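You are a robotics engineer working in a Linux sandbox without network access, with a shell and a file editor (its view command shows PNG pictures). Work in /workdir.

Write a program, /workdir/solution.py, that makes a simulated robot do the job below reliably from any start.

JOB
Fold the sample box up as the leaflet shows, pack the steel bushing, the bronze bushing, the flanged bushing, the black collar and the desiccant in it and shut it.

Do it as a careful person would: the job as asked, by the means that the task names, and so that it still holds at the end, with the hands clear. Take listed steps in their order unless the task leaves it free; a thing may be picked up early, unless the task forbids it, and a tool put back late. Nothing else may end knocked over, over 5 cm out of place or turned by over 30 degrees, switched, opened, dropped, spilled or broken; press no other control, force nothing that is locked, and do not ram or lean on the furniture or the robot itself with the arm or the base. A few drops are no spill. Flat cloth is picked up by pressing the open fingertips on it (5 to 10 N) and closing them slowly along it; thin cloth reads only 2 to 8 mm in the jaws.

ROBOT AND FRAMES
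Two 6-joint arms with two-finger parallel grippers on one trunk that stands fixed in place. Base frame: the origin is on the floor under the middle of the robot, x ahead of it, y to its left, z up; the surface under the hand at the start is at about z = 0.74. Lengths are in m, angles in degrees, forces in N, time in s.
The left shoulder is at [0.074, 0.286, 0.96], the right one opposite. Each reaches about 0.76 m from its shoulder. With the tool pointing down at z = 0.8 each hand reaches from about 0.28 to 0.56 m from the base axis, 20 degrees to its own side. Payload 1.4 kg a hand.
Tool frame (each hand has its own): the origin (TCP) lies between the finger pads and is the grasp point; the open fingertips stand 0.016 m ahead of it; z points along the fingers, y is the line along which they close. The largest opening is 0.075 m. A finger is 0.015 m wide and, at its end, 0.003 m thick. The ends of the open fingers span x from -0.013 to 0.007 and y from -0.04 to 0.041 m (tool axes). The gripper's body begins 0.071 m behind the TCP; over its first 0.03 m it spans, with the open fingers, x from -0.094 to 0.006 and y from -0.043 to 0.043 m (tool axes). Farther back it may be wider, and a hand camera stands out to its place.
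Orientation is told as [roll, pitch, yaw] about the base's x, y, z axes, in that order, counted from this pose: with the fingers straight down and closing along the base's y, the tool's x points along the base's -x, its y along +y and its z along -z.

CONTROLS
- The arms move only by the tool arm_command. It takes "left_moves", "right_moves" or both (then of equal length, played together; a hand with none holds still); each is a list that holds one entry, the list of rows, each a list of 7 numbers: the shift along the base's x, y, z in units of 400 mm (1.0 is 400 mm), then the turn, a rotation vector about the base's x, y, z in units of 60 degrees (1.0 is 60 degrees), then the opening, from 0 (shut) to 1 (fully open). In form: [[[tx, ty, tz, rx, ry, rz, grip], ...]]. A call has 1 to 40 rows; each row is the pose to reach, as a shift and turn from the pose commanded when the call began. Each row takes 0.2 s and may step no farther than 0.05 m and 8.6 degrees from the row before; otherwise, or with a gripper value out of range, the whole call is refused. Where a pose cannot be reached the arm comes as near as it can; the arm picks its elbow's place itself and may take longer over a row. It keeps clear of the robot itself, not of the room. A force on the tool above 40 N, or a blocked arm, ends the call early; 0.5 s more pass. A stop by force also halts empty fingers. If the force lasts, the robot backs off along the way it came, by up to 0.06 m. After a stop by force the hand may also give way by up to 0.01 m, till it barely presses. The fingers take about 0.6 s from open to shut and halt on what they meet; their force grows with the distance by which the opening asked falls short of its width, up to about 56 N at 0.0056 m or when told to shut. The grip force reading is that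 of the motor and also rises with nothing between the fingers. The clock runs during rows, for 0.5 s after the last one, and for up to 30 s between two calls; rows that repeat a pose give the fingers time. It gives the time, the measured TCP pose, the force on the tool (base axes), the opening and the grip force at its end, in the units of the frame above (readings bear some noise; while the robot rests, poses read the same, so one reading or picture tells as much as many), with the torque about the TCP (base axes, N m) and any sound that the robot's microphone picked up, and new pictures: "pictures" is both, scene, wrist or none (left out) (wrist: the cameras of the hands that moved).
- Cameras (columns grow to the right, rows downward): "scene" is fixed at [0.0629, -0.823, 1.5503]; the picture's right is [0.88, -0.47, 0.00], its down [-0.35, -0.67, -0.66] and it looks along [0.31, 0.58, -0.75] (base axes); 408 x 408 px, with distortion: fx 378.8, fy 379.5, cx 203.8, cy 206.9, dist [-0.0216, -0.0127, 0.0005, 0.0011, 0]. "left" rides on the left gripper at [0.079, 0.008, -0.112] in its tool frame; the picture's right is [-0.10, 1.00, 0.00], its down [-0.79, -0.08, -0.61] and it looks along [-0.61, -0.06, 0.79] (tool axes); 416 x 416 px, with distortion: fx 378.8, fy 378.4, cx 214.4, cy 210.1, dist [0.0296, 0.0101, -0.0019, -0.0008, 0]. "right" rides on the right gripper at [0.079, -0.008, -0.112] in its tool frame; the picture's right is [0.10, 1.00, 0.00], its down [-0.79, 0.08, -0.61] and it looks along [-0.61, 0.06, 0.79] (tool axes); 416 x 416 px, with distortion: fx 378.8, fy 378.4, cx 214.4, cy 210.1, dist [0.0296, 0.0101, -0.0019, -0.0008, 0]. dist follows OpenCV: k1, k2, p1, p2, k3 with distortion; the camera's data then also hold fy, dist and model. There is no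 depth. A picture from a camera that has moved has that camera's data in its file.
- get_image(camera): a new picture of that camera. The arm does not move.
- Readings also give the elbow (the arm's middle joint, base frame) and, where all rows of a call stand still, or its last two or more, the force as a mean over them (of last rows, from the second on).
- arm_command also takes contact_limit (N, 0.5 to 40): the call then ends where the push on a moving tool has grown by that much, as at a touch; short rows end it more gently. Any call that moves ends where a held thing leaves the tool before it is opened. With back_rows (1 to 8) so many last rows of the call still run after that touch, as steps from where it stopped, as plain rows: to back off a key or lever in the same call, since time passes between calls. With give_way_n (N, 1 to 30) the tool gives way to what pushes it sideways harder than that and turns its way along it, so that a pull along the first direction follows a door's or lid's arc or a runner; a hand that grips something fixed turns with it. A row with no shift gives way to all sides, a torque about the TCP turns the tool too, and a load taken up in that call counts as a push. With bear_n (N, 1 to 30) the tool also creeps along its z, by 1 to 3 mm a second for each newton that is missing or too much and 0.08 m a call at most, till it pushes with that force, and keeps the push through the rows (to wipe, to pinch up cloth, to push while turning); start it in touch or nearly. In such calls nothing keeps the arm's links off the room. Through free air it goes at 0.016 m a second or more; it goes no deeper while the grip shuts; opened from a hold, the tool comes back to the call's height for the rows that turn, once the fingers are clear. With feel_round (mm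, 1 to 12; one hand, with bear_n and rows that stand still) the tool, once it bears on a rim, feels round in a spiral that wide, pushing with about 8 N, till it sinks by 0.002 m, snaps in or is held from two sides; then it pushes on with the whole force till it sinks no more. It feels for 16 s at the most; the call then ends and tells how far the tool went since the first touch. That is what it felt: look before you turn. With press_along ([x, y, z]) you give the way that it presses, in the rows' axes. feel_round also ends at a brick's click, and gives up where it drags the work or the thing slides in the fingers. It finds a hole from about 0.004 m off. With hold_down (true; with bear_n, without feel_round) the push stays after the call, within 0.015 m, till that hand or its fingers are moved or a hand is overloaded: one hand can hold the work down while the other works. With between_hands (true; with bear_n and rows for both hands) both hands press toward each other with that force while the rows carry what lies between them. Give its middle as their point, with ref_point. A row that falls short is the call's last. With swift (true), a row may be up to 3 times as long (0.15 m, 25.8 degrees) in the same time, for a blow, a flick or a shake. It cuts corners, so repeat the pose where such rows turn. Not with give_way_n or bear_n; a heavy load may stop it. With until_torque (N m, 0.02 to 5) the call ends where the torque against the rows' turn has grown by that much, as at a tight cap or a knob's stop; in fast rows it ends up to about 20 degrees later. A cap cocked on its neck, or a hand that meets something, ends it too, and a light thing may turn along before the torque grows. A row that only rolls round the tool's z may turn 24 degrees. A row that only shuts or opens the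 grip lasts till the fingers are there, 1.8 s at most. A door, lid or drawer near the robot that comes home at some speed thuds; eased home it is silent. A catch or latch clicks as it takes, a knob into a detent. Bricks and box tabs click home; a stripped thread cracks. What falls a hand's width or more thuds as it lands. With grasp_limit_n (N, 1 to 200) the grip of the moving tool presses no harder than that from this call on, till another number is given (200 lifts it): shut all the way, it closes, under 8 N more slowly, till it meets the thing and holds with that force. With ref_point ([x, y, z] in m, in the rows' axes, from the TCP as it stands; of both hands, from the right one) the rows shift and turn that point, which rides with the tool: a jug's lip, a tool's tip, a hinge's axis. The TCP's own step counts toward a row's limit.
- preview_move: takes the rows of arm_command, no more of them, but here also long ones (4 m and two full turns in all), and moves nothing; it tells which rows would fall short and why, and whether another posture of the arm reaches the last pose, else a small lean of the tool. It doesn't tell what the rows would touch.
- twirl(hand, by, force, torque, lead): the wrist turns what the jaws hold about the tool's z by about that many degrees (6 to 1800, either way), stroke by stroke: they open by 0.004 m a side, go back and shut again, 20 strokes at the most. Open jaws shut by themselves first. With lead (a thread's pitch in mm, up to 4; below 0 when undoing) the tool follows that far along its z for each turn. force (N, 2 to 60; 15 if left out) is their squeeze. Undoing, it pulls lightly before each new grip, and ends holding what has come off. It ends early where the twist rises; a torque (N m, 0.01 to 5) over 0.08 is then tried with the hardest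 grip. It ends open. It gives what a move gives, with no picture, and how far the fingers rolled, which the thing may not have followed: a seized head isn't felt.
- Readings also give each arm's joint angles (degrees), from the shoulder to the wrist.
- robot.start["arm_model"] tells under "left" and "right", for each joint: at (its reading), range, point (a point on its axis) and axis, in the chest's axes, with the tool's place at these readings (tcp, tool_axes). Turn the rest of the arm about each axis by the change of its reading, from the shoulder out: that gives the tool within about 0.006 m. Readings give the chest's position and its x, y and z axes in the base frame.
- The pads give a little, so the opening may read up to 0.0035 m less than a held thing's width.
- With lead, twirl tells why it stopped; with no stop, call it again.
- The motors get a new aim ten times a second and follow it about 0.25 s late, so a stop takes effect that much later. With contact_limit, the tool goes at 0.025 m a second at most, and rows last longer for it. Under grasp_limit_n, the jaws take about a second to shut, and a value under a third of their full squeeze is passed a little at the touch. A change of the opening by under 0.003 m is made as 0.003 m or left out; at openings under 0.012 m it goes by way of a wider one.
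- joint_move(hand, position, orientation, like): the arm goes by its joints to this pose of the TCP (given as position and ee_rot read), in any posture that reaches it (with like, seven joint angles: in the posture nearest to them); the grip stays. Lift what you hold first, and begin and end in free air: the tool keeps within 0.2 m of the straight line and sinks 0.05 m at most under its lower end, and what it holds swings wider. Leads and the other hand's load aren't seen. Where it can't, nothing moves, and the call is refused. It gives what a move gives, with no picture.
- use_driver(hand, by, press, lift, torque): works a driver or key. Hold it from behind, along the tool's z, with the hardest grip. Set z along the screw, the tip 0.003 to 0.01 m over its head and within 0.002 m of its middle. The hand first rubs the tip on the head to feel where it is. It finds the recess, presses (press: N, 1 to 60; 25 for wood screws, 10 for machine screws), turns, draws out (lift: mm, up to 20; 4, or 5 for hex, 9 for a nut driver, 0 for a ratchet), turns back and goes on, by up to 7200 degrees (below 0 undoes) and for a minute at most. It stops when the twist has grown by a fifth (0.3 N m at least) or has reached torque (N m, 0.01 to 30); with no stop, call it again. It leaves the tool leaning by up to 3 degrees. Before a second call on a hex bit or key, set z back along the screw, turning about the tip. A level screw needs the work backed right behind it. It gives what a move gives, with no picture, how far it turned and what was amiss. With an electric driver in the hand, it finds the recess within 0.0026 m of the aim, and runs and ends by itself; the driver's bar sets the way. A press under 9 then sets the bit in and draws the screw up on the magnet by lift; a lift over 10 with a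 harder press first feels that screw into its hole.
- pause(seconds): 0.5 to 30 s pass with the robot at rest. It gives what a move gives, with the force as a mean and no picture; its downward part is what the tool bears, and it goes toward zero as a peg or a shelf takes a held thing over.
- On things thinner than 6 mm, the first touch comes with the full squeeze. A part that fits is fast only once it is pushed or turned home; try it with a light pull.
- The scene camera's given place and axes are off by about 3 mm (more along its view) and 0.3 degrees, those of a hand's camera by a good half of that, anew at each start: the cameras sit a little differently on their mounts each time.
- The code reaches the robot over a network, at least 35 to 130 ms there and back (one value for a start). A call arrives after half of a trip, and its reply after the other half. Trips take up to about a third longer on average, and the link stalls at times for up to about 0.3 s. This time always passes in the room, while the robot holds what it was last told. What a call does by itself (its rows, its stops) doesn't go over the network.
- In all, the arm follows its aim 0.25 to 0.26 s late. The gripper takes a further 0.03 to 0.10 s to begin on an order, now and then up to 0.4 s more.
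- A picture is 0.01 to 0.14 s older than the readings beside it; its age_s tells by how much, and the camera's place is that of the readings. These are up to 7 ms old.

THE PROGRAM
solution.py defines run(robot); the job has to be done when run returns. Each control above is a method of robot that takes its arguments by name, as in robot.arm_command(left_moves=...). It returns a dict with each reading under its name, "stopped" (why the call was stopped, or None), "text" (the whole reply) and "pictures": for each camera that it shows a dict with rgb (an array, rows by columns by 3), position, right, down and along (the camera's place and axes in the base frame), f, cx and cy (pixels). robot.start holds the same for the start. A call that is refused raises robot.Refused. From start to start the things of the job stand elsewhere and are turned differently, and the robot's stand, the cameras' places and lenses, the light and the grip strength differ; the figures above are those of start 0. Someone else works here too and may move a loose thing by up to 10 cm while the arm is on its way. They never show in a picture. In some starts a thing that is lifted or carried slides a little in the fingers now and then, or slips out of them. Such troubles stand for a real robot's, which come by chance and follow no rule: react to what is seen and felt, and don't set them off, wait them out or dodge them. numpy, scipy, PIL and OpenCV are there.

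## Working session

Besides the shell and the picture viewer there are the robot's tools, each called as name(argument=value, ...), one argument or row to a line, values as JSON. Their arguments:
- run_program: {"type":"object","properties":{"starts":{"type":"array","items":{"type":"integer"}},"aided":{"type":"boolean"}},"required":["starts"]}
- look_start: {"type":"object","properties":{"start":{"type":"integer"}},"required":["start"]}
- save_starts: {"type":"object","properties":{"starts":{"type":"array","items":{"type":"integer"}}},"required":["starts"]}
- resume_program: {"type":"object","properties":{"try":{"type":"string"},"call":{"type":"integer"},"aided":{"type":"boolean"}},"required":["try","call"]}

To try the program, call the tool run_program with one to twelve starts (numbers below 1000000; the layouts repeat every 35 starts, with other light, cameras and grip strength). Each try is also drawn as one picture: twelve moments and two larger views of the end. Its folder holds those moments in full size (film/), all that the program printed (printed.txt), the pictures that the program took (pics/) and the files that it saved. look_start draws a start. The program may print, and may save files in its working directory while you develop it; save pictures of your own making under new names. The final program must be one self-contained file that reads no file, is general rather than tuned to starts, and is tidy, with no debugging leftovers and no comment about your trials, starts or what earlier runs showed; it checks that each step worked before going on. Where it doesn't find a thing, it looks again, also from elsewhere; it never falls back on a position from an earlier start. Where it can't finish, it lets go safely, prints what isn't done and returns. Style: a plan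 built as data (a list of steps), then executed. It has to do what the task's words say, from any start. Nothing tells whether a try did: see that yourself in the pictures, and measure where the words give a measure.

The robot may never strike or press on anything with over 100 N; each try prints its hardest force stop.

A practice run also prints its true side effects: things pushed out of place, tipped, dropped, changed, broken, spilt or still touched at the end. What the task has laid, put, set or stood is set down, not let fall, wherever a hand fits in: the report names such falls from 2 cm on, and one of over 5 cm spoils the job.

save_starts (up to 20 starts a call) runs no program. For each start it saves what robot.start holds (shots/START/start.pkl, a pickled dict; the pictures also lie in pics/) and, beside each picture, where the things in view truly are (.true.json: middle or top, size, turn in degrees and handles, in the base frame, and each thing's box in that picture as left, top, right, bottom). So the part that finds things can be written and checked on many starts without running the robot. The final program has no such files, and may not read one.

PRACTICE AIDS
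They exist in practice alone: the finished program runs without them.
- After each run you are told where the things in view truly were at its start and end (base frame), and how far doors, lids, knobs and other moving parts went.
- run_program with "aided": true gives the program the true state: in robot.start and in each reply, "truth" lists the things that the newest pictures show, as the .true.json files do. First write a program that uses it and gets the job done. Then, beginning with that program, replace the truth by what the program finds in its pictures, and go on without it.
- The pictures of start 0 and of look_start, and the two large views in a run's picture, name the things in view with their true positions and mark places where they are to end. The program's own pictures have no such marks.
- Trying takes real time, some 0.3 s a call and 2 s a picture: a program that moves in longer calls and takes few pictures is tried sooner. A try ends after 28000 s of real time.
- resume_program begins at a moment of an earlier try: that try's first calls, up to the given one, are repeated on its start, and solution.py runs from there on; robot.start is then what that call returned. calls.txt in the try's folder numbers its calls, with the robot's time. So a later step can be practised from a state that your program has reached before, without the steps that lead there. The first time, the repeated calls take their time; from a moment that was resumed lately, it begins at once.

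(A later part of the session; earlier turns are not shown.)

```bash
cd /workdir; cat p2_box.py p4_job.py
```

```text
# ---------------------------------------------------------------- the box and the parts

CARD = 3.


def whole(half):
    return half + [(-x, y) for x, y in half[::-1]]


# name: parent, a point of the hinge, the way out from it, outline; in mm on the flat blank, +y toward the front wall
PANELS = {
    'base': (None, None, None, whole([(96.5, -81.6), (96.5, 81.6)])),
    'front': ('base', (0, 81.6), (0, 1), whole([(96.5, 81.6), (96.5, 128.6)])),
    'top': ('front', (0, 128.6), (0, 1), whole([(94, 128.6), (94, 135.4)])),
    'inner': ('top', (0, 135.4), (0, 1),
              whole([(94, 135.4), (91.5, 181.5), (71, 181.5), (68, 185), (38, 185), (35, 181.5)])),
    'back': ('base', (0, -81.6), (0, -1), whole([(96.5, -128.8), (96.5, -81.6)])),
    'lid': ('back', (0, -128.8), (0, -1), whole([(91.9, -281.5), (91.9, -128.8)])),
    'flap': ('lid', (0, -281.5), (0, -1), whole([(75, -320), (88, -281.5)])),
}
for _side, _s in (('near', -1), ('far', 1)):
    for _name, _parent, _hinge, _out, _outline in (
            ('side', 'base', (96.5, 0), (1, 0), [(96.5, -78.2), (143.8, -78.2), (143.8, 78.2), (96.5, 78.2)]),
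            ('front ear', _side + ' side', (120.5, 78.2), (0, 1), [(99, 78.2), (142, 78.2), (142, 118), (131, 136.5), (99, 136.5)]),
            ('back ear', _side + ' side', (120.5, -78.2), (0, -1), [(99, -131.5), (131, -131.5), (142, -114), (142, -78.2), (99, -78.2)]),
            ('wing', 'lid', (91.9, -219), (1, 0), [(91.9, -275), (130, -259), (130, -179), (122, -161), (110, -146), (91.9, -134)])):
        PANELS[f'{_side} {_name}'] = (_parent, (_s * _hinge[0], _hinge[1]), (_s * _out[0], _out[1]),
                                      [(_s * x, y) for x, y in _outline[::_s]])
HINGES = [name for name in PANELS if name != 'base']
SLABS = {name: MM * np.array([(x, y, z) for x, y in panel[3] if y < 182 for z in (0, CARD)]) for name, panel in PANELS.items()}

# in mm: waist is the width in the jaws, slot the place in the box, and each rim has a radius, a height and a weight
Part = namedtuple('Part', 'diameter waist height colour slot rims')
PARTS = {
    'steel bushing': Part(44, 44, 20, 'grey', (0, 27), [(21.5, 20, 0.7), (14.8, 20, 0.5), (18, 20, -0.4)]),
    'bronze bushing': Part(38, 38, 21, 'orange', (52, 27), [(18.5, 20, 0.5), (14, 20, 0.5)]),
    'flanged bushing': Part(48, 36, 21, 'grey', (27, -30), [(18, 20, 0.6), (14.5, 20, 0.25), (23.7, 4, 0.3), (21.5, 20, -0.4)]),
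    'black collar': Part(47, 47, 17, 'black', (-27, -30), [(23.5, 17, 0.6), (14.8, 17, 0.5)]),
    'desiccant': Part(38, 37, 20, 'green', (-52, 27), [(18.7, 20, 1)]),
}


class Box:
    """Where the box lies and how far each hinge is folded (degrees)."""

    def __init__(self):
        self.origin, self.yaw = np.array([0, 0, TABLE]), 0.
        self.angle = dict.fromkeys(HINGES, 0.)

    @property
    def R(self):
        return turn(Z, self.yaw)

    def at(self, *p):
        """A point given in mm in the box's axes."""
        return self.origin + self.R @ np.ravel(p) * MM

    def frames(self, **angles):
        """For each panel, the turn and shift that take points of the flat blank (m) to the room."""
        out = {'base': (self.R, self.origin)}
        for name in HINGES:
            parent, hinge, way, _ = PANELS[name]
            R, t = out[parent]
            h = np.array([*hinge, CARD / 2]) * MM
            Q = turn(np.cross([*way, 0], Z), angles.get(name.replace(' ', '_'), self.angle[name]))
            out[name] = (R @ Q, t + R @ (h - Q @ h))
        return out

    def local(self, p):
        """A point of the room in mm in the box's axes."""
        return (p - self.origin) @ self.R / MM

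    def on(self, name, x, y, z=CARD / 2, **angles):
        """A point of the flat blank (mm) as it rides on its panel, and that panel's axes."""
        R, t = self.frames(**angles)[name]
        return R @ np.array([x, y, z]) * MM + t, R

    def corners(self):
        return [SLABS[name] @ R.T + t for name, (R, t) in self.frames().items()]


# ---------------------------------------------------------------- the work place

PARK = {'left': np.array([0.27, 0.33, 0.93]), 'right': np.array([0.30, -0.42, 0.93])}
CAMERA = np.array([0.079, 0, -0.128])                  # from the fingertips, in tool axes
SIGHTLINE = np.array([-sin(24), 0, cos(24)])           # through the part of a hand's picture that its fingers leave clear
FARTHEST_LOOK = 0.5                                    # keeps a looking hand off the leaflet's stand


@functools.lru_cache
def hand_points(width):
    """Points on the surface of a hand, in tool axes from between the fingertips."""
    heights, backs, thicknesses = np.transpose(FINGER)
    points = [(x, s * (width / 2 + y), -h) for h in (0, 8, 16, 24, 34, 44, 54, 66, 78) for s in (-1, 1)
              for x in np.linspace(6, np.interp(h, heights, backs), 2 + h // 12) for y in (0, np.interp(h, heights, thicknesses))]
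    points += [(x, y, z) for x in np.linspace(-94, 6, 9) for y in np.linspace(-43, 43, 8) for z in (-87, -117)]
    points += [(x, y, z) for x in (62, 76, 90, 105) for y in (-24, -8, 8, 24) for z in (-118, -138, -160)]
    return np.array(points) * MM


class Job:
    """The robot's hands and what is known of the box and the parts."""

    def __init__(self, robot):
        self.robot, self.box, self.parts, self.doubts, self.heard = robot, Box(), {}, {}, ''
        self.hands = {name: Hand(self, name) for name in PARK}
        self.left, self.right = self.hands.values()
        self.arms = {name: hand.arm for name, hand in self.hands.items()}
        self.sight = Sight(self.arms, self.box)
        self.first_views = {name: View(name, picture, self.arms) for name, picture in robot.start['pictures'].items()}
        self.table_edge, self.packed = 0., []

    def take(self, reply):
        for arm in self.arms.values():
            arm.read(reply)
        self.heard += str(reply.get('heard', ''))
        return reply

    def view(self, name):
        return View(name, self.robot.get_image(camera=name)['pictures'][name], self.arms)

    def other(self, hand):
        return self.left if hand is self.right else self.right

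    def park(self, hand):
        if np.linalg.norm(hand.arm.pose()[0] - PARK[hand.name]) > 0.04:
            hand.travel(dict(p=PARK[hand.name], R=DOWN), height=85)

    def alone(self, hand):
        self.park(self.other(hand))
        return hand

    def room(self, w, width, skip=None):
        """How far (mm, up to 50) a hand at this way point stays from the box's panels and the parts."""
        points, gaps = w['p'] + hand_points(round(width)) @ w['R'].T, [50.]
        for name, (R, t) in self.box.frames().items():
            if name != 'base':
                local = (points - t) @ R
                gaps.append(np.linalg.norm(local - np.clip(local, SLABS[name].min(0), SLABS[name].max(0)), axis=1).min() / MM)
        for name, xy in self.parts.items():
            if name != skip:
                beside = np.linalg.norm(points[:, :2] - xy, axis=1) / MM - PARTS[name].diameter / 2
                over = (points[:, 2] - TABLE) / MM - PARTS[name].height - CARD
                gaps.append(np.hypot(np.maximum(beside, 0), np.maximum(over, 0)).min())
        return min(gaps)

    def viewpoints(self, hand, target, distance):
        """The poses in reach from which the hand's camera has the target in clear view."""
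        tcp, tool = self.other(hand).arm.chain(self.other(hand).arm.q)[:2]
        for swing, tilt in [(s, t) for t in (0, 22) for s in (0, 50, -50, 95, -95)] + [(0, -18), (0, 36)]:
            R = facing(hand.arm.bearing(target) + swing, tilt)
            w = dict(p=target - R @ (distance * SIGHTLINE + CAMERA), R=R, grip=OPEN)
            apart = min(np.linalg.norm(w['p'] - R[:, 2] * a - tcp + tool[:, 2] * b) for a in (0, 0.1, 0.2) for b in (0, 0.1, 0.2))
            if w['p'][0] < FARTHEST_LOOK and w['p'][2] > TABLE + 0.055 and apart > 0.19:
                if self.room(w, OPEN) > 20 and hand.arm.reach([w]):
                    yield w

    def view_from(self, hand, w):
        hand.travel(dict(w, rows=2))
        return self.view(hand.name)

    def telling_views(self, hand, count, distances=(0.25,)):
        """Pictures of the box from where they tell the most."""
        panels = ['base', *list(self.doubts)[:2]] if self.doubts else ['base', 'top', 'lid', 'near side', 'far side']
        corners = dict(zip(PANELS, self.box.corners()))
        poses = [w for name in panels for d in distances for w in self.viewpoints(hand, corners[name].mean(0), d)]
        if not poses:
            raise Trouble(f'the {hand.name} hand cannot look at the box')
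        imagined = [copy.copy(self.first_views[hand.name]) for _ in poses]
        for view, w in zip(imagined, poses):
            view.q = hand.arm.posture(w) - hand.arm.offset
        return [self.view_from(hand, poses[k]) for k in self.sight.best_views(imagined, count)]

    def expect(self, shift, spin, hinges=None):
        """Notes what a move should do: the box may slip (mm, degrees), and hinges end at (angle, lowest, highest)."""
        self.sight.loosen(shift, spin)
        for name, (angle, low, high) in (hinges or {}).items():
            self.doubts[name] = low, high
            self.sight.settle(name, angle, (high - low) / 4)

    def digest(self, views):
        """Takes in pictures of the box, unless they don't show it near where it was."""
        state, cov = self.sight.get(), self.sight.cov.copy()
        if self.sight.update(views, self.doubts) < 0.11:
            return True
        self.sight.set(state)
        self.sight.cov = cov
        return False

    def search(self, hand, swing=48):
        """Looks for the box all over the table: with the scene camera, and if that isn't enough with a hand's too."""
        views, spots = [self.view('scene')], [np.array([0.44, y, TABLE]) for y in (-0.2, -0.4, 0)]
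        while self.sight.find_box(views, swing) < 0.4:
            if not spots:
                raise Trouble('the box is not to be seen')
            views += [self.view_from(hand, w) for w in list(self.viewpoints(hand, spots.pop(0), 0.34))[:2]]
        self.sight.loosen(20, 6)
        self.sight.update(views)

    def look(self, hand, count=2):
        """Measures where the box is and how far its hinges are folded."""
        if not self.digest(self.telling_views(hand, count)):
            self.search(hand)
            if not self.digest(self.telling_views(hand, count + 1)):
                raise Trouble('the box does not look as it should')
        self.doubts = {}

    def arrive(self, hand, pose, height=60):
        """Brings the hand to pose(), which goes with the box, and makes sure from there that the box is still in place."""
        for _ in range(3):
            w = pose()
            hand.travel(w, height, settle=1)
            self.sight.loosen(1, 0.3)
            if not self.digest([self.view(hand.name)]):
                self.search(hand)
                self.look(hand)
            elif np.linalg.norm(pose()['p'] - w['p']) < 8 * MM:
                return hand.move(pose())
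        raise Trouble('the box does not stay where it was seen')

    def in_box(self, xy):
        return (np.abs(self.box.local([*xy, TABLE])[:2]) < (95, 80)).all()

    def spot_parts(self, views, names, floor=TABLE):
        """The places of those of the named parts that the pictures show, in the box or outside it as floor tells."""
        spots = []
        for view in views:
            self.sight.place(view)
            ray = view.tool @ SIGHTLINE
            reach = (floor - view.p[2]) / ray[2]
            for score, name, xy in view.rings(view.p + ray * reach, 0.6 * reach, floor):
                if name in names and self.in_box(xy) == (floor > TABLE):
                    near = [spot for spot in spots if np.linalg.norm(next(iter(spot.values()))[1] - xy) < 0.02]
                    spots += [] if near else [{}]
                    spot = (near or spots[-1:])[0]
                    spot[name] = max(spot.get(name, (0, xy)), (score, xy), key=lambda entry: entry[0])
        scores = np.array([[spot.get(name, (0,))[0] for spot in spots] for name in names]).reshape(len(names), -1)
        pairs = zip(*linear_sum_assignment(scores, maximize=True))
        return {names[i]: spots[j][names[i]][1] for i, j in pairs if scores[i, j] > 0.42}

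    def survey(self):
        """Looks over the table till all parts that are not yet packed are found."""
        names, views, found = [name for name in PARTS if name not in self.packed], [], {}
        tour = [(self.left, x, y) for x, y in ((0.42, 0.2), (0.42, 0), (0.6, 0.02), (0.62, 0.24), (0.48, 0.38), (0.3, 0.12), (0.32, 0.36))]
        tour += [(self.right, x, y) for x, y in ((0.4, -0.05), (0.6, -0.1), (0.55, -0.3), (0.3, -0.2))]
        for hand, x, y in tour:
            w = next(self.viewpoints(self.alone(hand), np.array([x, y, TABLE]), 0.33), None)
            if w:
                views.append(self.view_from(hand, w))
                found = self.spot_parts(views, names)
            if len(found) == len(names) and len(views) > 3:
                break
        self.parts = {**{name: self.parts[name] for name in self.packed}, **found}

    def let_go(self):
        """Opens both hands and takes them clear of the work."""
        for hand in self.hands.values():
            if self.room(hand.here(), hand.arm.width) < 20 or hand.arm.pose()[0][2] < TABLE + 0.05:
                with contextlib.suppress(Trouble, self.robot.Refused):
                    hand.arm.forget(hand.arm.aim)
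                    hand.persist(dict(grip=min(OPEN, hand.arm.width + 16), rows=4, rough=True))
                    hand.persist(above(drawn_back(hand.here(), 45), 15, rough=True))
        for hand in self.hands.values():
            with contextlib.suppress(Trouble, self.robot.Refused):
                self.park(hand)
```

```bash
cd /workdir; cat p5_fold.py
```

```text
# ---------------------------------------------------------------- finding and placing the blank

FLAT_Y, WALLED_Y = -0.29, -0.23                        # the box's place for the right hand alone, and for both hands
FAR_X = 0.39                                           # as far out as lets the hand round the box's far side


def find_blank(job):
    job.park(job.left)
    job.park(job.right)
    job.search(job.right, 180)


def calibrate(job, name):
    """Learns from pictures of the blank how far the hand truly is from where it is read."""
    hand = job.alone(job.hands[name])
    views = job.telling_views(hand, 8, (0.22, 0.31))
    job.sight.find_fingertips(views)
    job.expect(1, 0.3)
    if not job.digest(views):
        job.search(hand)
        raise Trouble(f'the {name} camera does not find the blank')


def find_table_edge(job):
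    """The table ends at the first line toward the robot along which most of the pictures change colour."""
    hand, xs = job.alone(job.right), np.arange(0.36, 0.22, -0.002)
    poses = [next(job.viewpoints(hand, np.array([0.3, y, TABLE]), 0.32), None) for y in (-0.4, -0.2, 0)]
    views = [job.view_from(hand, w) for w in poses if w] + [job.view('scene')]
    for view in views:
        job.sight.place(view)
    steps = np.array([view.steps_along(xs) for view in views])
    votes = cv2.dilate(np.uint8(steps > 0.1), np.ones((1, 7), np.uint8)).sum(0)
    edge = votes > np.isfinite(steps).sum(0) / 2
    job.table_edge = xs[np.argmax(edge)] - 0.01 if edge.any() else xs[-1]


def drag(job, goal, press=12):
    """Slides the flat blank to the goal under the open fingertips. It follows only half their turn, and only while it slides."""
    hand, box = job.right, job.box
    on = lambda spot: dict(p=box.at(*spot, CARD), R=box.R @ DOWN, grip=OPEN)
    spot = hand.choose([(-20, -50), (-40, -70), (-45, -120), (-45, -180)], lambda s: [above(on(s), 60), on(s)])[0]
    job.arrive(hand, lambda: above(on(spot), 30))
    spin = np.clip(-box.yaw, -24, 24)
    shift = goal + turn(Z, box.yaw + 0.8 * spin) @ [*spot, CARD] * MM - on(spot)['p']
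    loop, share = 0.025 * (abs(spin) > 10 + 100 * np.linalg.norm(shift)), np.linspace(0, 1, 18)
    path = [on(spot)['p'] + 1.06 * shift * f + loop * (turn(Z, 360 * f) @ Y - Y) for f in share]
    way = [dict(p=p, R=turn(Z, box.yaw + 2.2 * spin * f) @ DOWN, push=press * (0.43 * unit(p - last) - Z))
           for last, p, f in zip(path, path[1:], share[1:])]
    hand.move(above(on(spot), 6), settle=1)
    hand.bear(on(spot), press)
    hand.persist(dict(way[0], rows=2), *way[1:], dict(rows=2), step=0.014)
    hand.move(dict(push=NONE, rows=2), above(way[-1], 90, push=NONE))
    job.expect(8 + 100 * np.linalg.norm(shift), 1.5 + 0.25 * abs(spin))
    box.origin, box.yaw = goal, box.yaw + 0.8 * spin
    job.digest([job.view('scene')])


def slide(job, goal, name='far side'):
    """Pinches a raised side, which stands it upright, and slides the box by it to the goal, if there is one."""
    hand, box, wall = job.right, job.box, Crease(job, name)
    grasp = lambda z: wall.free(26 * cos(wall.start), z, 0, grip=36)
    moved = lambda w: dict(p=w['p'], R=w['R']) if goal is None else dict(p=goal + box.local(w['p']) * MM, R=box.R.T @ w['R'])
    wall.choose(lambda: [grasp(70), grasp(26), moved(grasp(27)), moved(grasp(70))])
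    job.arrive(hand, lambda: grasp(64))
    hand.move(grasp(26))
    hand.pinch(25, 1, 7, name)
    if goal is not None:
        hand.move(moved(grasp(27)), step=0.015, twist=3, settle=1)
    hand.jaws(30)
    hand.move(moved(grasp(80)))
    if goal is not None:
        box.origin, box.yaw = goal, 0.
    front = box.angle['front']
    job.expect(4, 2, {name: (max(83, wall.start), 80, 90), **({'front': (front, front - 20, front + 4)} if 5 < front < 70 else {})})


def place_box(job, side, y):
    """Brings the box square to where the hand can work on that side of it with the table under its fingers."""
    x = FAR_X if side == 'far' else np.clip(job.table_edge + 0.127, FAR_X, 0.445)
    walled = job.box.angle['far side'] > 70
    for _ in range(6):
        if abs(job.box.origin[0] - x) < 0.013 and abs(job.box.origin[1] - y) < 0.016 and abs(job.box.yaw) < (5 if walled else 15):
            return
        job.alone(job.right)
        (slide if walled else drag)(job, np.array([x, y, TABLE]))
        job.look(job.right)
    raise Trouble('the box does not slide into place')


# ---------------------------------------------------------------- folding panels up from the table

# name: a point of the hinge, the length from there (mm), the angle at which it must come to rest, and the side it is worked from
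CREASES = {
    'far side': ((96.5, 0), 47.3, 79, 'far'),
    'near side': ((-96.5, 0), 47.3, 79, 'near'),
    'inner': ((-18, 132), 49.5, 70, 'far'),
    'front': ((-12, 81.6), 55.3, 28, 'far'),
    'far wing': ((91.9, -219), 38.1, 79, 'far'),
    'near wing': ((-91.9, -219), 38.1, 79, 'near'),
    'flap': ((-20, -281.5), 38.5, 78, 'near'),
}


class Crease:
    """The right hand across a hinge. x runs outward from the hinge and z up, in mm; roll leans the hand inward."""

    def __init__(self, job, name):
        self.job, self.hand, self.box, self.name = job, job.right, job.box, name
        self.hinge, self.length = CREASES[name][:2]
        self.out = np.array([*PANELS[name][2], 0.])
        self.start = max(0., self.box.angle[name] + (self.box.angle['top'] if name == 'inner' else 0))
        self.camera, self.pitch = 1, 0

    def free(self, x, z, roll, **more):
        """The middle between the fingertips at x, z."""
        down, side = self.out * sin(roll) - Z * cos(roll), np.cross(self.out, Z) * self.camera
        R = self.box.R @ np.array([side, np.cross(down, side), down]).T @ turn(Y, self.pitch)
        p = self.box.at([*self.hinge, z + 5.5 * abs(sin(self.pitch))] + self.out * x)
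        return {'p': p, 'R': R, 'push': NONE, **more}

    def planted(self, inset, roll, width, press=0, **more):
        """The inner fingertip presses on the card, inset from the hinge."""
        x, z = -inset + width / 2 * cos(roll), CARD + width / 2 * sin(roll)
        return self.free(x, z, roll, **{'push': -press * Z, 'at': self.camera * width / 2, **more})

    def choose(self, poses):
        """Settles which way round the hand stands and how it leans along the hinge; gives how many poses are in reach."""
        def stood(stance):
            self.pitch, self.camera = stance
            return poses()
        (self.pitch, self.camera), n = self.hand.choose([(p, c) for p in (0, 8, -8, 16, -16) for c in (1, -1)], stood)
        return n

    def expect(self, angle, high):
        top = {'top': (angle / 16 + 1, 0, 18)} if self.name == 'inner' else {}
        self.job.expect(7, 1.5, {self.name: (angle, 0, high), **top})

    def prise(self, inset=7, press=24):
        """One fingertip holds the card down by the hinge; the other squeezes the panel's edge and levers it up."""
        hand, L, start = self.hand, self.length, self.start
        touch = (L * cos(start) + inset) * cos(3) - (L * sin(start) - CARD) * sin(3)
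        level = -3
        wide = lambda up: above(self.planted(inset, level, touch + 7, grip=touch + 7), up)

        def lifted(angle):
            edge = np.array([inset + L * cos(angle), L * sin(angle) - CARD - L * sin(start)])
            push = -press * (Z + 0.15 * self.box.R @ self.out)
            return self.planted(inset, angle_of(*edge), np.linalg.norm(edge), push=push, rows=4)

        angles = start + np.arange(14, 45, 6)
        n = self.choose(lambda: [wide(60), wide(0)] + [lifted(a) for a in angles]) - 2
        self.job.arrive(hand, lambda: wide(18))
        hand.move(wide(10), settle=1)
        self.expect(17, 33)
        hand.bear(wide(3), press, self.camera * touch / 4)
        hand.persist(dict(p=self.planted(inset, level, touch)['p'], grip=L - 5, rows=3), dict(rows=2), grasp_limit_n=14)
        for angle in angles[:max(n, 2)]:
            hand.persist(lifted(angle), dict(rows=12))
            if hand.arm.width < L - 4.2:
                break
        hand.persist(self.planted(inset, 8, OPEN, press, grip=OPEN, ramp=True, rows=5), dict(push=NONE, rows=2),
                     above(self.planted(inset, 0, OPEN), 60))

    def straddle(self, inset=10, press=20):
        """Like prise for the front wall, which the outer finger takes by the foot of the standing inner wall."""
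        hand, box, L, start = self.hand, self.box, self.length, self.start
        level = -3 if start < 5 else -1.5

        def lifted(angle):
            corner, up = np.array([inset + L * cos(angle), L * sin(angle)]), L * sin(start)
            width = np.sqrt(corner @ corner - up ** 2)
            push = -press * (Z + 0.15 * box.R @ self.out)
            return self.planted(inset, angle_of(*corner) - angle_of(width, up) + level, width, push=push, rows=3)

        def over(up):
            edge = box.local(box.on('inner', 0, 185, 0)[0])[1] - self.hinge[1]
            return above(self.planted(min(inset, 68 - edge) if up > 20 else inset, 0, OPEN, grip=OPEN), up)

        angles = np.arange(start, 26 if start < 5 else 80, 4)
        angles = angles[:self.choose(lambda: [over(85)] + [lifted(a) for a in angles]) - 1]
        self.job.arrive(hand, lambda: over(80), height=90)
        hand.move(over(30), above(self.planted(inset, level, OPEN), 10), settle=1)
        self.job.expect(8, 2, {'front': (0.6 * (angles[-1] - 10), 0, 50), 'inner': (box.angle['inner'], 60, 85)})
        hand.bear(above(self.planted(inset, level, OPEN), 3), press, self.camera * OPEN / 4)
        hand.persist(dict(p=lifted(start)['p'], grip=0, rows=3), dict(rows=4), grasp_limit_n=8)
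        hand.persist(*[lifted(a) for a in angles])
        hand.wait(10)
        rest = max(start, 0.64 * (angles[-1] - 10)) + 3
        hand.persist(*[lifted(a) for a in np.linspace(angles[-1], rest, 4)])
        hand.persist(dict(push=NONE, rows=2), above(hand.here(), 3, grip=OPEN, rows=4), above(self.planted(inset, 0, OPEN), 95))

    def bend(self):
        """The jaws close over the raised edge while the hand rises, which stands the panel up; leaning on sets the crease."""
        hand, L, start = self.hand, self.length, self.start
        bite = min(L * 0.45, L * sin(start))
        radius, deep = L - bite - 2, bite > 12
        gap = lambda a: min(L, (bite + CARD * cos(a)) * cos(a) / sin(a) + CARD * sin(a))
        rise = lambda a: self.free(L * cos(a) - gap(a) / 2, L * sin(a) - bite + 1.5, 0 if a > 30 else -2,
                                   push=-np.interp(a, [35, 50], [7, 3]) * Z, at=0)
        over = lambda up: above(rise(start), up, push=NONE, grip=min(OPEN, gap(start) + 24))
        lean = lambda a: self.free(-radius * sin(a), radius * cos(a), a, push=-(9 if self.name == 'inner' else 3) * Z, at=0)
        rolls = np.arange(3, 55, 3) if deep else []
        self.choose(lambda: [over(60), over(0), rise(90)] + [lean(a) for a in rolls[:15]])
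        self.job.arrive(hand, lambda: over(bite + 12))
        hand.move(dict(over(0), rows=3), settle=1)
        self.expect(*((83, 88) if deep else (26, 55)))
        hand.persist(dict(rise(start), rows=4), dict(grip=0, rows=8, ramp=True), grasp_limit_n=40)
        for angle in np.linspace(start, 90 if deep else 50, 5)[1:]:
            if hand.arm.width > 4.5:
                hand.persist(dict(rise(angle), rows=3))
        if deep:
            radius = np.clip(self.box.local(hand.arm.pose()[0])[2] - 2, 8, radius + 4)
            rolls = rolls[:max(1, hand.arm.reach([lean(a) for a in rolls]))]
            hand.persist(dict(lean(0), rows=3), *[lean(a) for a in rolls])
            if self.name != 'inner' or rolls[-1] < 45:
                self.sink(rolls[-1], L - radius, radius)
        hand.wait(10)
        hand.persist(*[lean(a) for a in rolls[::-2]], lean(-5) if deep else {})
        hand.persist(dict(grip=50, push=NONE, rows=3), self.free(10, 75, 0))

    def sink(self, roll, bite, radius):
        """Where the hand can lean no farther, the outer finger presses the panel on in loosened jaws."""
        def sunk(angle, press):
            half = bite * sin(angle - 90 - roll) / 2
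            return self.free(radius * cos(angle) - half * cos(roll), radius * sin(angle) + 1.5 - half * sin(roll), roll,
                             push=-press * Z, at=0, rows=4)
        self.hand.persist(sunk(90 + roll, 4), sunk(max(132, 90 + roll), 8), sunk(146, 11), grasp_limit_n=6)


def fold_up(job, name, y):
    goal, side = CREASES[name][2:]
    for _ in range(9):
        if Crease(job, name).start > goal:
            return
        place_box(job, side, y)
        crease = Crease(job, name)
        job.alone(job.right)
        if name == 'front':
            crease.straddle()
        elif crease.length * sin(crease.start) < 4.6:
            crease.prise()
        else:
            crease.bend()
        job.look(job.right)
    raise Trouble(f'the {name} does not stay up')


def fold_ear(job, side, end):
    """Pinches an ear and turns it in, while bearing on the base's other corner so that the blank cannot spin."""
    hand, box, name = job.alone(job.right), job.box, f'{side} {end} ear'
    sx, sy = (-1 if side == 'near' else 1), (1 if end == 'front' else -1)

    def pose(angle, press=0, lean=88):
        p, R = box.on(name, sx * 122, sy * (113 + 5 * sx), **{name.replace(' ', '_'): angle, f'{side}_side': lean})
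        camera = unit(R[:, 1] * [1, 1, 0]) * sx * sy
        moment = np.cross(box.at(sx * 96.5, -sy * 81.6, 0) - p, -press * Z)
        return dict(p=p, R=np.array([camera, np.cross(-Z, camera), -Z]).T, push=-press * Z, at=0, moment=moment)

    for _ in range(4):
        if box.angle[name] > 77:
            return
        place_box(job, side, FLAT_Y)
        start, lean = box.angle[name], box.angle[f'{side} side']
        job.arrive(hand, lambda: above(pose(start, 0, lean), 35, grip=40))
        hand.move(pose(start, 0, lean), settle=1)
        hand.pinch(56, 1, 7, name)
        low, yaw = (hand.arm.pose()[0] - hand.here()['p'])[2] / MM, box.yaw
        way = [above(pose(angle, 6), min(low, 2)) for angle in np.arange(start, 143, 5)]
        way = way[:max(1, hand.arm.reach(way))]
        job.expect(5, 2.5, {name: (82, 0, 88), f'{side} side': (83, 78, 88)})
        hand.move(dict(way[0], rows=4), *way)
        hand.wait(10)
        hand.move(*way[:-12:-1])
        hand.persist(dict(push=NONE, moment=NONE, rows=3), dict(grip=24, rows=4), above(hand.here(), 55))
        job.look(hand)
        if abs(box.yaw - yaw) > 5:
            job.sight.settle(name, min(box.angle[name], max(start, 83 - 0.8 * abs(box.yaw - yaw))), 4)
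    raise Trouble(f'the {name} does not stay in')
```

```bash
cd /workdir; cat p6_shut.py p7_pack.py
```

```text
# ---------------------------------------------------------------- the front wall and its lock

class Straddle:
    """Poses of the left hand across the front wall, by its outer fingertip's y and z (mm); a roll below zero leans it outward."""

    def __init__(self, job, x):
        self.box, self.x = job.box, x
        self.pitch = job.left.choose((25, 30, 35, 40), self.extremes)[0]

    def extremes(self, pitch):
        self.pitch = pitch
        return [self((83, 24), 0, 9), self((84, 36), 0, 36), self((120, 70), 0, 30)]

    def __call__(self, outer, roll, width, force=(0, 0), **more):
        middle = np.array(outer) - width / 2 * np.array([cos(roll), sin(roll)])
        pitch = np.interp(roll, [-50, 0], [12, self.pitch])
        R = self.box.R @ turn(X, roll) @ turn(Y, -pitch) @ DOWN
        w = dict(p=self.box.at(self.x, *middle), R=R, grip=width, ramp=True, push=self.box.R @ [0, *force], at=0)
        return drawn_back(w, 5.5 * sin(pitch), **more)


def hold_base(job):
    """The right hand bears on the base, leaning away from the front wall."""
    hand, box = job.right, job.box
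    on = lambda: dict(p=box.at(-18, -55, CARD + 2), R=box.R @ turn(X, 30) @ DOWN, grip=0)
    job.arrive(hand, lambda: drawn_back(on(), 70))
    hand.move(above(on(), 8), settle=1)
    hand.bear(on(), 18)


def roll_in(job, span):
    """The outer finger pushes the front wall upright; the inner one then folds the inner wall down over the ears."""
    hand, box, start = job.left, job.box, job.box.angle['front']

    def under(front, force=0, off=0):
        p, R = box.on('front', 0, 81.6 + np.interp(front, [30, 88], [38, 36]), -off, front=front)
        return span(box.local(p)[1:], -55, 72, force * (R[:, 2] @ box.R)[1:])

    hand.travel(drawn_back(under(start, 0, 6), 50), height=100, settle=1)
    hand.move(under(start, 0, 6), settle=1)
    job.expect(5, 2, {'front': (52, 35, 60), 'top': (20, 0, 45), 'inner': (78, 68, 88)})
    hand.persist(*[under(a, 4.5 * (a - start) / (89 - start)) for a in np.linspace(start, 88, 9)])
    for outer, roll, width, force, squeeze in (
            ((84.5, 37), -55, 42, (-4, 0), 15), ((84.5, 36), -25, 38, (-2, -1.2), 15), ((84, 36), 0, 36, (-0.5, -2.5), 15),
            ((83.5, 26), 0, 32, (0, -6), 15), ((83, 24), 0, 0, (0, -6), 15), ((83, 24), 0, 0, (0, -6), 40)):
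        hand.persist(span(outer, roll, max(width, 9), force, rows=8, grip=width), dict(rows=5), grasp_limit_n=squeeze)
    if not 6 < hand.arm.width < 14:
        raise Trouble('the inner wall does not fold down')
    hand.persist(dict(push=NONE, rows=2), dict(grip=16, rows=3), span((86, 8), 0, 16, (0, -2), rows=6), dict(push=NONE, rows=2))
    hand.pinch(20, 6, 14, 'front wall')


def on_wall_top(box, x, z):
    return dict(p=box.at(x, 75, z), R=box.R @ turn(X, 10) @ turn(Z, 90) @ DOWN, grip=0)


def seat_tabs(job):
    """The right hand presses on the wall's top while the left jaws work the tabs into their slots."""
    left, right, box = job.left, job.right, job.box
    right.persist(dict(push=NONE, rows=2))
    right.travel(on_wall_top(box, 76, 70), height=85, settle=1)
    right.move(on_wall_top(box, 76, 55), settle=1)
    job.heard = ''
    right.bear(on_wall_top(box, 76, 51), 18)
    for press, squeeze in ((18, 10), (22, 6), (25, 20), (28, 8), (28, 30), (28, 12)):
        right.persist(dict(push=-press * Z, rows=3))
        for width in (13, 0):
            if 'click' not in job.heard:
                left.persist(dict(grip=width, rows=9), grasp_limit_n=squeeze)
    left.persist(dict(grip=15, rows=3))
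    right.wait(5)
    right.persist(dict(push=NONE, rows=3), on_wall_top(box, 76, 80), dict(p=box.at(40, -80, 110)))
    locked = 'click' in job.heard
    left.persist(dict(grip=30, rows=4), *([] if locked else [Straddle(job, -55)((108, 36), -30, OPEN, rows=8)]))
    left.persist(drawn_back(left.here(), 70))
    return locked


def lock_front(job):
    job.alone(job.right)
    place_box(job, 'far', WALLED_Y)
    for side in ('far', 'near'):
        slide(job, None, f'{side} side')
    job.look(job.right)
    hold_base(job)
    roll_in(job, Straddle(job, -55))
    if seat_tabs(job):
        job.expect(4, 2, {'front': (89, 87, 91), 'top': (87, 80, 90), 'inner': (92, 90, 100)})
        job.expect(0, 0, {f'{side} {name}': (89, 86, 91) for side in ('near', 'far') for name in ('side', 'front ear')})
    job.look(job.alone(job.right), 3)
    if job.box.angle['front'] < 80:
        raise Trouble('the inner wall does not lock')


# ---------------------------------------------------------------- the lid

def pin_base(job):
    """The left hand bears on the base, reaching in over the front wall."""
    hand, p = job.left, job.box.at(-25, -10, CARD + 2)
    for tilt in (20, 26, 32, 38):
        for swing in (0, -15, 15, -30):
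            w = above(dict(p=p, R=facing(hand.arm.bearing(p) + swing, tilt), grip=0), 5 * sin(tilt))
            if hand.arm.reach([above(w, 70), w]) == 2 and job.room(w, 0) > 8:
                hand.travel(above(w, 8), height=75, settle=1)
                return hand.bear(w, 18)
    raise Trouble('the left hand does not reach into the box')


def raise_back(job):
    """Creases the back wall by the far wing, while the box is empty and can be held down from inside."""
    hand, left, box = job.right, job.left, job.box

    def held(back, pitch, force=0, wing=88):
        p = box.on('far wing', 104, -171, back=back, lid=0, far_wing=wing)[0]
        R = box.R @ turn(X, 35 - back) @ turn(Y, -pitch) @ turn(Z, 90) @ DOWN
        return dict(p=p, R=R, push=force * box.frames(back=back, lid=0)['lid'][0][:, 2], at=0)

    for _ in range(3):
        if box.angle['back'] > 28:
            return
        place_box(job, 'far', WALLED_Y)
        start = max(0, box.angle['back'])
        arc = lambda pitch: [held(a, pitch, min(2, a / 8)) for a in np.arange(start, 89, 4)]
        pitch, n = hand.choose((0, 10, 20, -10), lambda pitch: [drawn_back(held(start, pitch), 50)] + arc(pitch))
        job.arrive(hand, lambda: drawn_back(held(start, pitch), 45, grip=30))
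        pin_base(job)
        hand.move(held(start, pitch), settle=1)
        job.expect(3, 1.5, {'back': (38, 0, 55), 'lid': (1, -5, 8), 'top': (85, 78, 90), 'inner': (95, 90, 102)})
        hand.pinch(50, 1, 7, 'far wing')
        way = arc(pitch)[:max(1, n - 1)]
        hand.persist(*way)
        hand.wait(10)
        hand.persist(*way[:12:-1], held(46, pitch))
        hand.jaws(30)
        hand.move(drawn_back(held(46, pitch), 45))
        home = unit((left.arm.points[0] - left.here()['p']) * [1, 1, 0])
        left.persist(dict(push=NONE, rows=2), dict(p=left.here()['p'] + 0.06 * Z + 0.03 * home),
                     dict(p=left.here()['p'] + 0.07 * Z + 0.17 * home))
        job.look(job.alone(hand))
    raise Trouble('the back wall does not stay up')


def on_lid(box, back, lid, s, off, roll, force=0, **more):
    """The right hand's shut tip at the lid's outside, s mm from its hinge."""
    p, R = box.on('lid', -20, -128.8 - s, -off, back=back, lid=lid)
    return dict(p=p, R=box.R @ turn(X, roll) @ DOWN, push=force * R[:, 2], at=0, grip=0, **more)


def close_lid(job):
    """The right hand pushes the lid over. The left holds the front wall, and its inner finger guides the flap in."""
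    left, right, box = job.left, job.right, job.box
    if box.angle['lid'] > 80:
        return
    job.look(job.alone(right))
    back, lid, span = box.angle['back'], box.angle['lid'], Straddle(job, -30)
    horn = lambda roll, width=12: span((73 + width * cos(roll), 43 + width * sin(roll)), roll, width, ramp=False)
    right.travel(on_lid(box, back, lid, 175, 35, 10), height=120)
    right.move(on_lid(box, back, lid, 150, 35, 22, rough=True), on_lid(box, back, lid, 120, 22, 30, rough=True))
    left.travel(above(span((92, 35), -32, 32), 35), height=85, settle=1)
    left.move(span((92, 35), -32, 32), settle=1)
    left.move(dict(horn(-32), rows=4), settle=1)
    left.pinch(6, 7, 22, 'front wall')
    job.expect(8, 4, {'lid': (91, 20, 93), 'back': (90, 45, 91), 'flap': (89, 83, 95)})
    right.persist(*[on_lid(box, max(b, back), a, 110, 2, 34, force, rows=4, rough=True) for b, a, force in
                    ((50, 4, 0.5), (65, 8, 1), (80, 10, 1.5), (88, 20, 2), (89, 35, 2)) if b + a > back + lid + 5])
    right.persist(on_lid(box, 89, 50, 105, 2, 31, 2, rows=4), on_lid(box, 89, 62, 105, 2, 28, 2, rows=4))
    left.persist(dict(horn(-17), grip=0, rows=6))
    right.persist(*[on_lid(box, 89, a, 100, 2, 25, 2.5, rows=4) for a in (68, 74, 80, 84)])
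    seated = box.local(right.arm.pose()[0])[2] < 72
    left.jaws(20)
    left.persist(drawn_back(left.here(), 45), span((135, 90), -35, 20))
    if seated:
        right.persist(on_lid(box, 90, 90, 105, 2, 15, 3, rows=4), on_lid(box, 90, 90, 105, 2, 15, 7, rows=4))
        right.wait(8)
    right.persist(dict(push=NONE, rows=3), on_lid(box, 85, 80 if seated else 20, 105, 50, 15, rows=8))
    job.look(job.alone(right), 3)
    if box.angle['lid'] < 85:
        raise Trouble('the lid does not stay shut')


def press_home(job):
    """Presses the front wall's top level again, since raising the back wall lifts it a little."""
    hand, box = job.alone(job.right), job.box
    job.arrive(hand, lambda: on_wall_top(box, 0, 75))
    hand.move(on_wall_top(box, 0, 56), settle=1)
    hand.bear(on_wall_top(box, 0, 51), 22)
    hand.wait(2)
    hand.persist(dict(push=NONE, rows=3), on_wall_top(box, 0, 90))
    job.expect(2, 1, {'lid': (91, 20, 93), 'front': (89, 45, 91)})
    job.look(hand)
    if min(box.angle['lid'], box.angle['front']) < 83:
        raise Trouble('the box has come open')


# ---------------------------------------------------------------- packing

def grasp(job, hand, name, xy, tilt, spare, floor=0, headings=None):
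    """The best way for a hand, tilted so far, to stand round a part at xy with spare mm in the jaws; None if there is none."""
    part, best = PARTS[name], (3, None)
    ahead, leeway = np.interp(tilt, [44, 49, 50], [4, -2, -8]), 0 if floor or tilt > 45 else 8 * MM
    for heading in headings or hand.arm.bearing(xy) + np.array([0, 15, -15, 30, -30, 50, -50, 70, -70, 90, -90]):
        z = floor + 6 + (part.diameter - part.waist) / 4 + 5.5 * sin(tilt) + ahead * cos(tilt)
        w = drawn_back(dict(p=np.array([*xy, TABLE + z * MM]), R=facing(heading, tilt), push=NONE), -ahead)
        beyond = dict(w, p=w['p'] + leeway * turn(Z, hand.arm.bearing(xy)) @ X)
        if hand.arm.reach([above(beyond, 66 if floor else 36), w]) == 2:
            room = min(10, job.room(w, part.diameter + spare, name))
            best = max(best, (room, w), key=lambda entry: entry[0])
            if room == 10:
                break
    return best[1]


def in_the_way(job, xy):
    """Whether a part there would meet the box's front or the left hand at work on it."""
    return FAR_X - 0.13 < xy[0] < FAR_X + 0.14 and xy[1] < WALLED_Y + (0.22 if xy[0] < FAR_X + 0.02 else 0.19)


def free_spots(job, name, spots):
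    """Those of the spots that leave room round a part, the roomiest first."""
    room = lambda xy: min([np.linalg.norm(xy - other) for n, other in job.parts.items() if n != name] + [0.12])
    return sorted((xy for xy in np.array(spots) if room(xy) > 0.07), key=lambda xy: -room(xy))


def plan_carry(job, name, goals, hands, floor=0):
    """A hand, how it takes the part, and how it sets it down at the first of the goals that it can; or None."""
    headings = [job.box.yaw + swing for swing in (0, 15, -15)] if floor else None
    for tilt in (0, 10, 20) if floor else (0, 10, 20, 30, 38, 44, 47, 49, 50):
        for hand in hands:
            pick = grasp(job, hand, name, job.parts[name], tilt, 24)
            for goal in goals if pick else []:
                place = grasp(job, hand, name, goal, tilt, 9 if floor else 20, floor, headings)
                if place:
                    return hand, pick, place, goal
    return None


def carry(job, name, hand, pick, place, goal, floor=0):
    """Takes a part to the goal. Gives whether it is seen to stand there; else its place is known anew or not at all."""
    part, xy, height = PARTS[name], job.parts[name], 72 if floor else 42
    job.alone(hand).travel(above(pick, 32, grip=part.diameter + 24), height=42, settle=1)
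    seen = job.spot_parts([job.view(hand.name)], [name]).get(name)
    del job.parts[name]
    if seen is None:
        return False
    if np.linalg.norm(seen - xy) > 0.008:
        job.parts[name] = seen
        return False
    pick = dict(pick, p=pick['p'] + [*(seen - xy), 0], rough=True)
    hand.move(above(pick, 20), dict(pick, rows=3), settle=1)
    try:
        hand.pinch(40, part.waist - 5, part.waist + 4, name)
        hand.travel(above(place, height - (place['p'][2] - TABLE) / MM), height, settle=1)
        hand.move(above(place, 8), settle=1)
    except Trouble:
        if hand.arm.width > part.waist - 5 and np.linalg.norm(hand.arm.pose()[0] - pick['p']) > 0.01:
            hand.travel(pick, height)
        hand.jaws(part.diameter + 8)
        hand.move(above(hand.here(), 50, rough=True))
        return False
    hand.persist(dict(place, push=-1.5 * Z, at=0, rows=3))
    hand.jaws(part.waist + (9 if floor else 20))
    hand.persist(above(place, 62 if floor else 40, rough=True, rows=4))
    seen = job.spot_parts([job.view(hand.name)], [name], TABLE + floor * MM).get(name)
    if seen is not None:
        job.parts[name] = seen
    return seen is not None and np.linalg.norm(seen - goal) < 0.02


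def clear_the_way(job):
    """Finds the parts, and sets aside those that stand where the box's front is to be worked on."""
    spots = [(x, y) for y in np.arange(0.04, 0.3, 0.04) for x in np.arange(0.32, 0.55, 0.04)]
    job.survey()
    for name in PARTS:
        for _ in range(5):
            if name in job.parts and in_the_way(job, job.parts[name]):
                plan = plan_carry(job, name, free_spots(job, name, spots), [job.left])
                if plan and not carry(job, name, *plan) and name not in job.parts:
                    job.survey()


def look_inside(job):
    """Notes which parts stand in the box."""
    hand, box = job.alone(job.right), job.box
    poses = list(job.viewpoints(hand, box.at(0, 0, 20), 0.25))
    inside = job.spot_parts([job.view_from(hand, w) for w in poses[:3]], list(PARTS), TABLE + CARD * MM)
    job.parts = {**{name: xy for name, xy in job.parts.items() if name not in job.packed}, **inside}
    job.packed = list(inside)


def pack(job, name):
    """The right hand puts the part in its place; a part beyond its reach is first set down nearer."""
    relay = [(x, y) for x in np.arange(0.36, 0.47, 0.025) for y in np.arange(-0.06, 0.07, 0.025) if np.hypot(x - 0.06, y + 0.3) < 0.47]
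    for _ in range(10):
        if name not in job.parts:
            look_inside(job)
        if name in job.packed:
            return
        if name not in job.parts:
            job.survey()
        if name not in job.parts:
            raise Trouble(f'the {name} is not to be seen')
        slots = [job.box.at(*part.slot, 0)[:2] for part in (PARTS[name], *PARTS.values())]
        slots = [xy for xy in slots if all(np.linalg.norm(xy - job.parts[n]) > 0.046 for n in job.packed)]
        plan = plan_carry(job, name, slots, [job.right], CARD)
        if plan:
            if carry(job, name, *plan, CARD):
                return job.packed.append(name)
            if name in job.parts and job.in_box(job.parts[name]):
                del job.parts[name]
            continue
        plan = plan_carry(job, name, free_spots(job, name, relay), [job.left, job.right])
        if not plan:
            raise Trouble(f'the {name} is out of reach')
        carry(job, name, *plan)
    raise Trouble(f'the {name} does not get into the box')


def check_contents(job):
    look_inside(job)
    for name in PARTS:
        if name not in job.packed:
            pack(job, name)


def clear_hands(job):
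    job.park(job.left)
    job.park(job.right)


# ---------------------------------------------------------------- the plan

PLAN = [
    ('find the blank', find_blank),
    ('calibrate the right hand', calibrate, 'right'),
    ("find the table's edge", find_table_edge),
    ('square the blank', place_box, 'far', FLAT_Y),
    ('calibrate the left hand', calibrate, 'left'),
    ('find the parts', clear_the_way),
    *[(f'fold up the {side} side', fold_up, f'{side} side', FLAT_Y) for side in ('far', 'near')],
    *[(f'fold in the {side} {end} ear', fold_ear, side, end) for side in ('near', 'far') for end in ('back', 'front')],
    ('crease the inner wall', fold_up, 'inner', FLAT_Y),
    ('raise the front wall', fold_up, 'front', FLAT_Y),
    ('roll in and lock the inner wall', lock_front),
    *[(f'fold up the {name}', fold_up, name, WALLED_Y) for name in ('near wing', 'flap', 'far wing')],
    ('raise the back wall', raise_back),
    *[(f'pack the {name}', pack, name) for name in PARTS],
    ('check the contents', check_contents),
    ('shut the lid', close_lid),
    ('press the front wall home', press_home),
    ('take the hands clear', clear_hands),
]


def attempt(job, step, arguments, tries=3):
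    """Does a step; after a trouble it lets go, looks at the box and begins the step anew. Gives the last trouble, if it fails."""
    trouble = None
    for _ in range(tries):
        try:
            if trouble and step not in (find_blank, calibrate):
                job.expect(8, 3)
                job.look(job.right, 3)
            return step(job, *arguments)
        except (Trouble, job.robot.Refused) as error:
            trouble = error
            job.let_go()
    return trouble


def run(robot):
    job = Job(robot)
    for number, (_, step, *arguments) in enumerate(PLAN):
        trouble = attempt(job, step, arguments)
        if trouble:
            print(f'Stopped: {trouble}. Not done: ' + '; '.join(entry[0] for entry in PLAN[number:]) + '.')
            return
```

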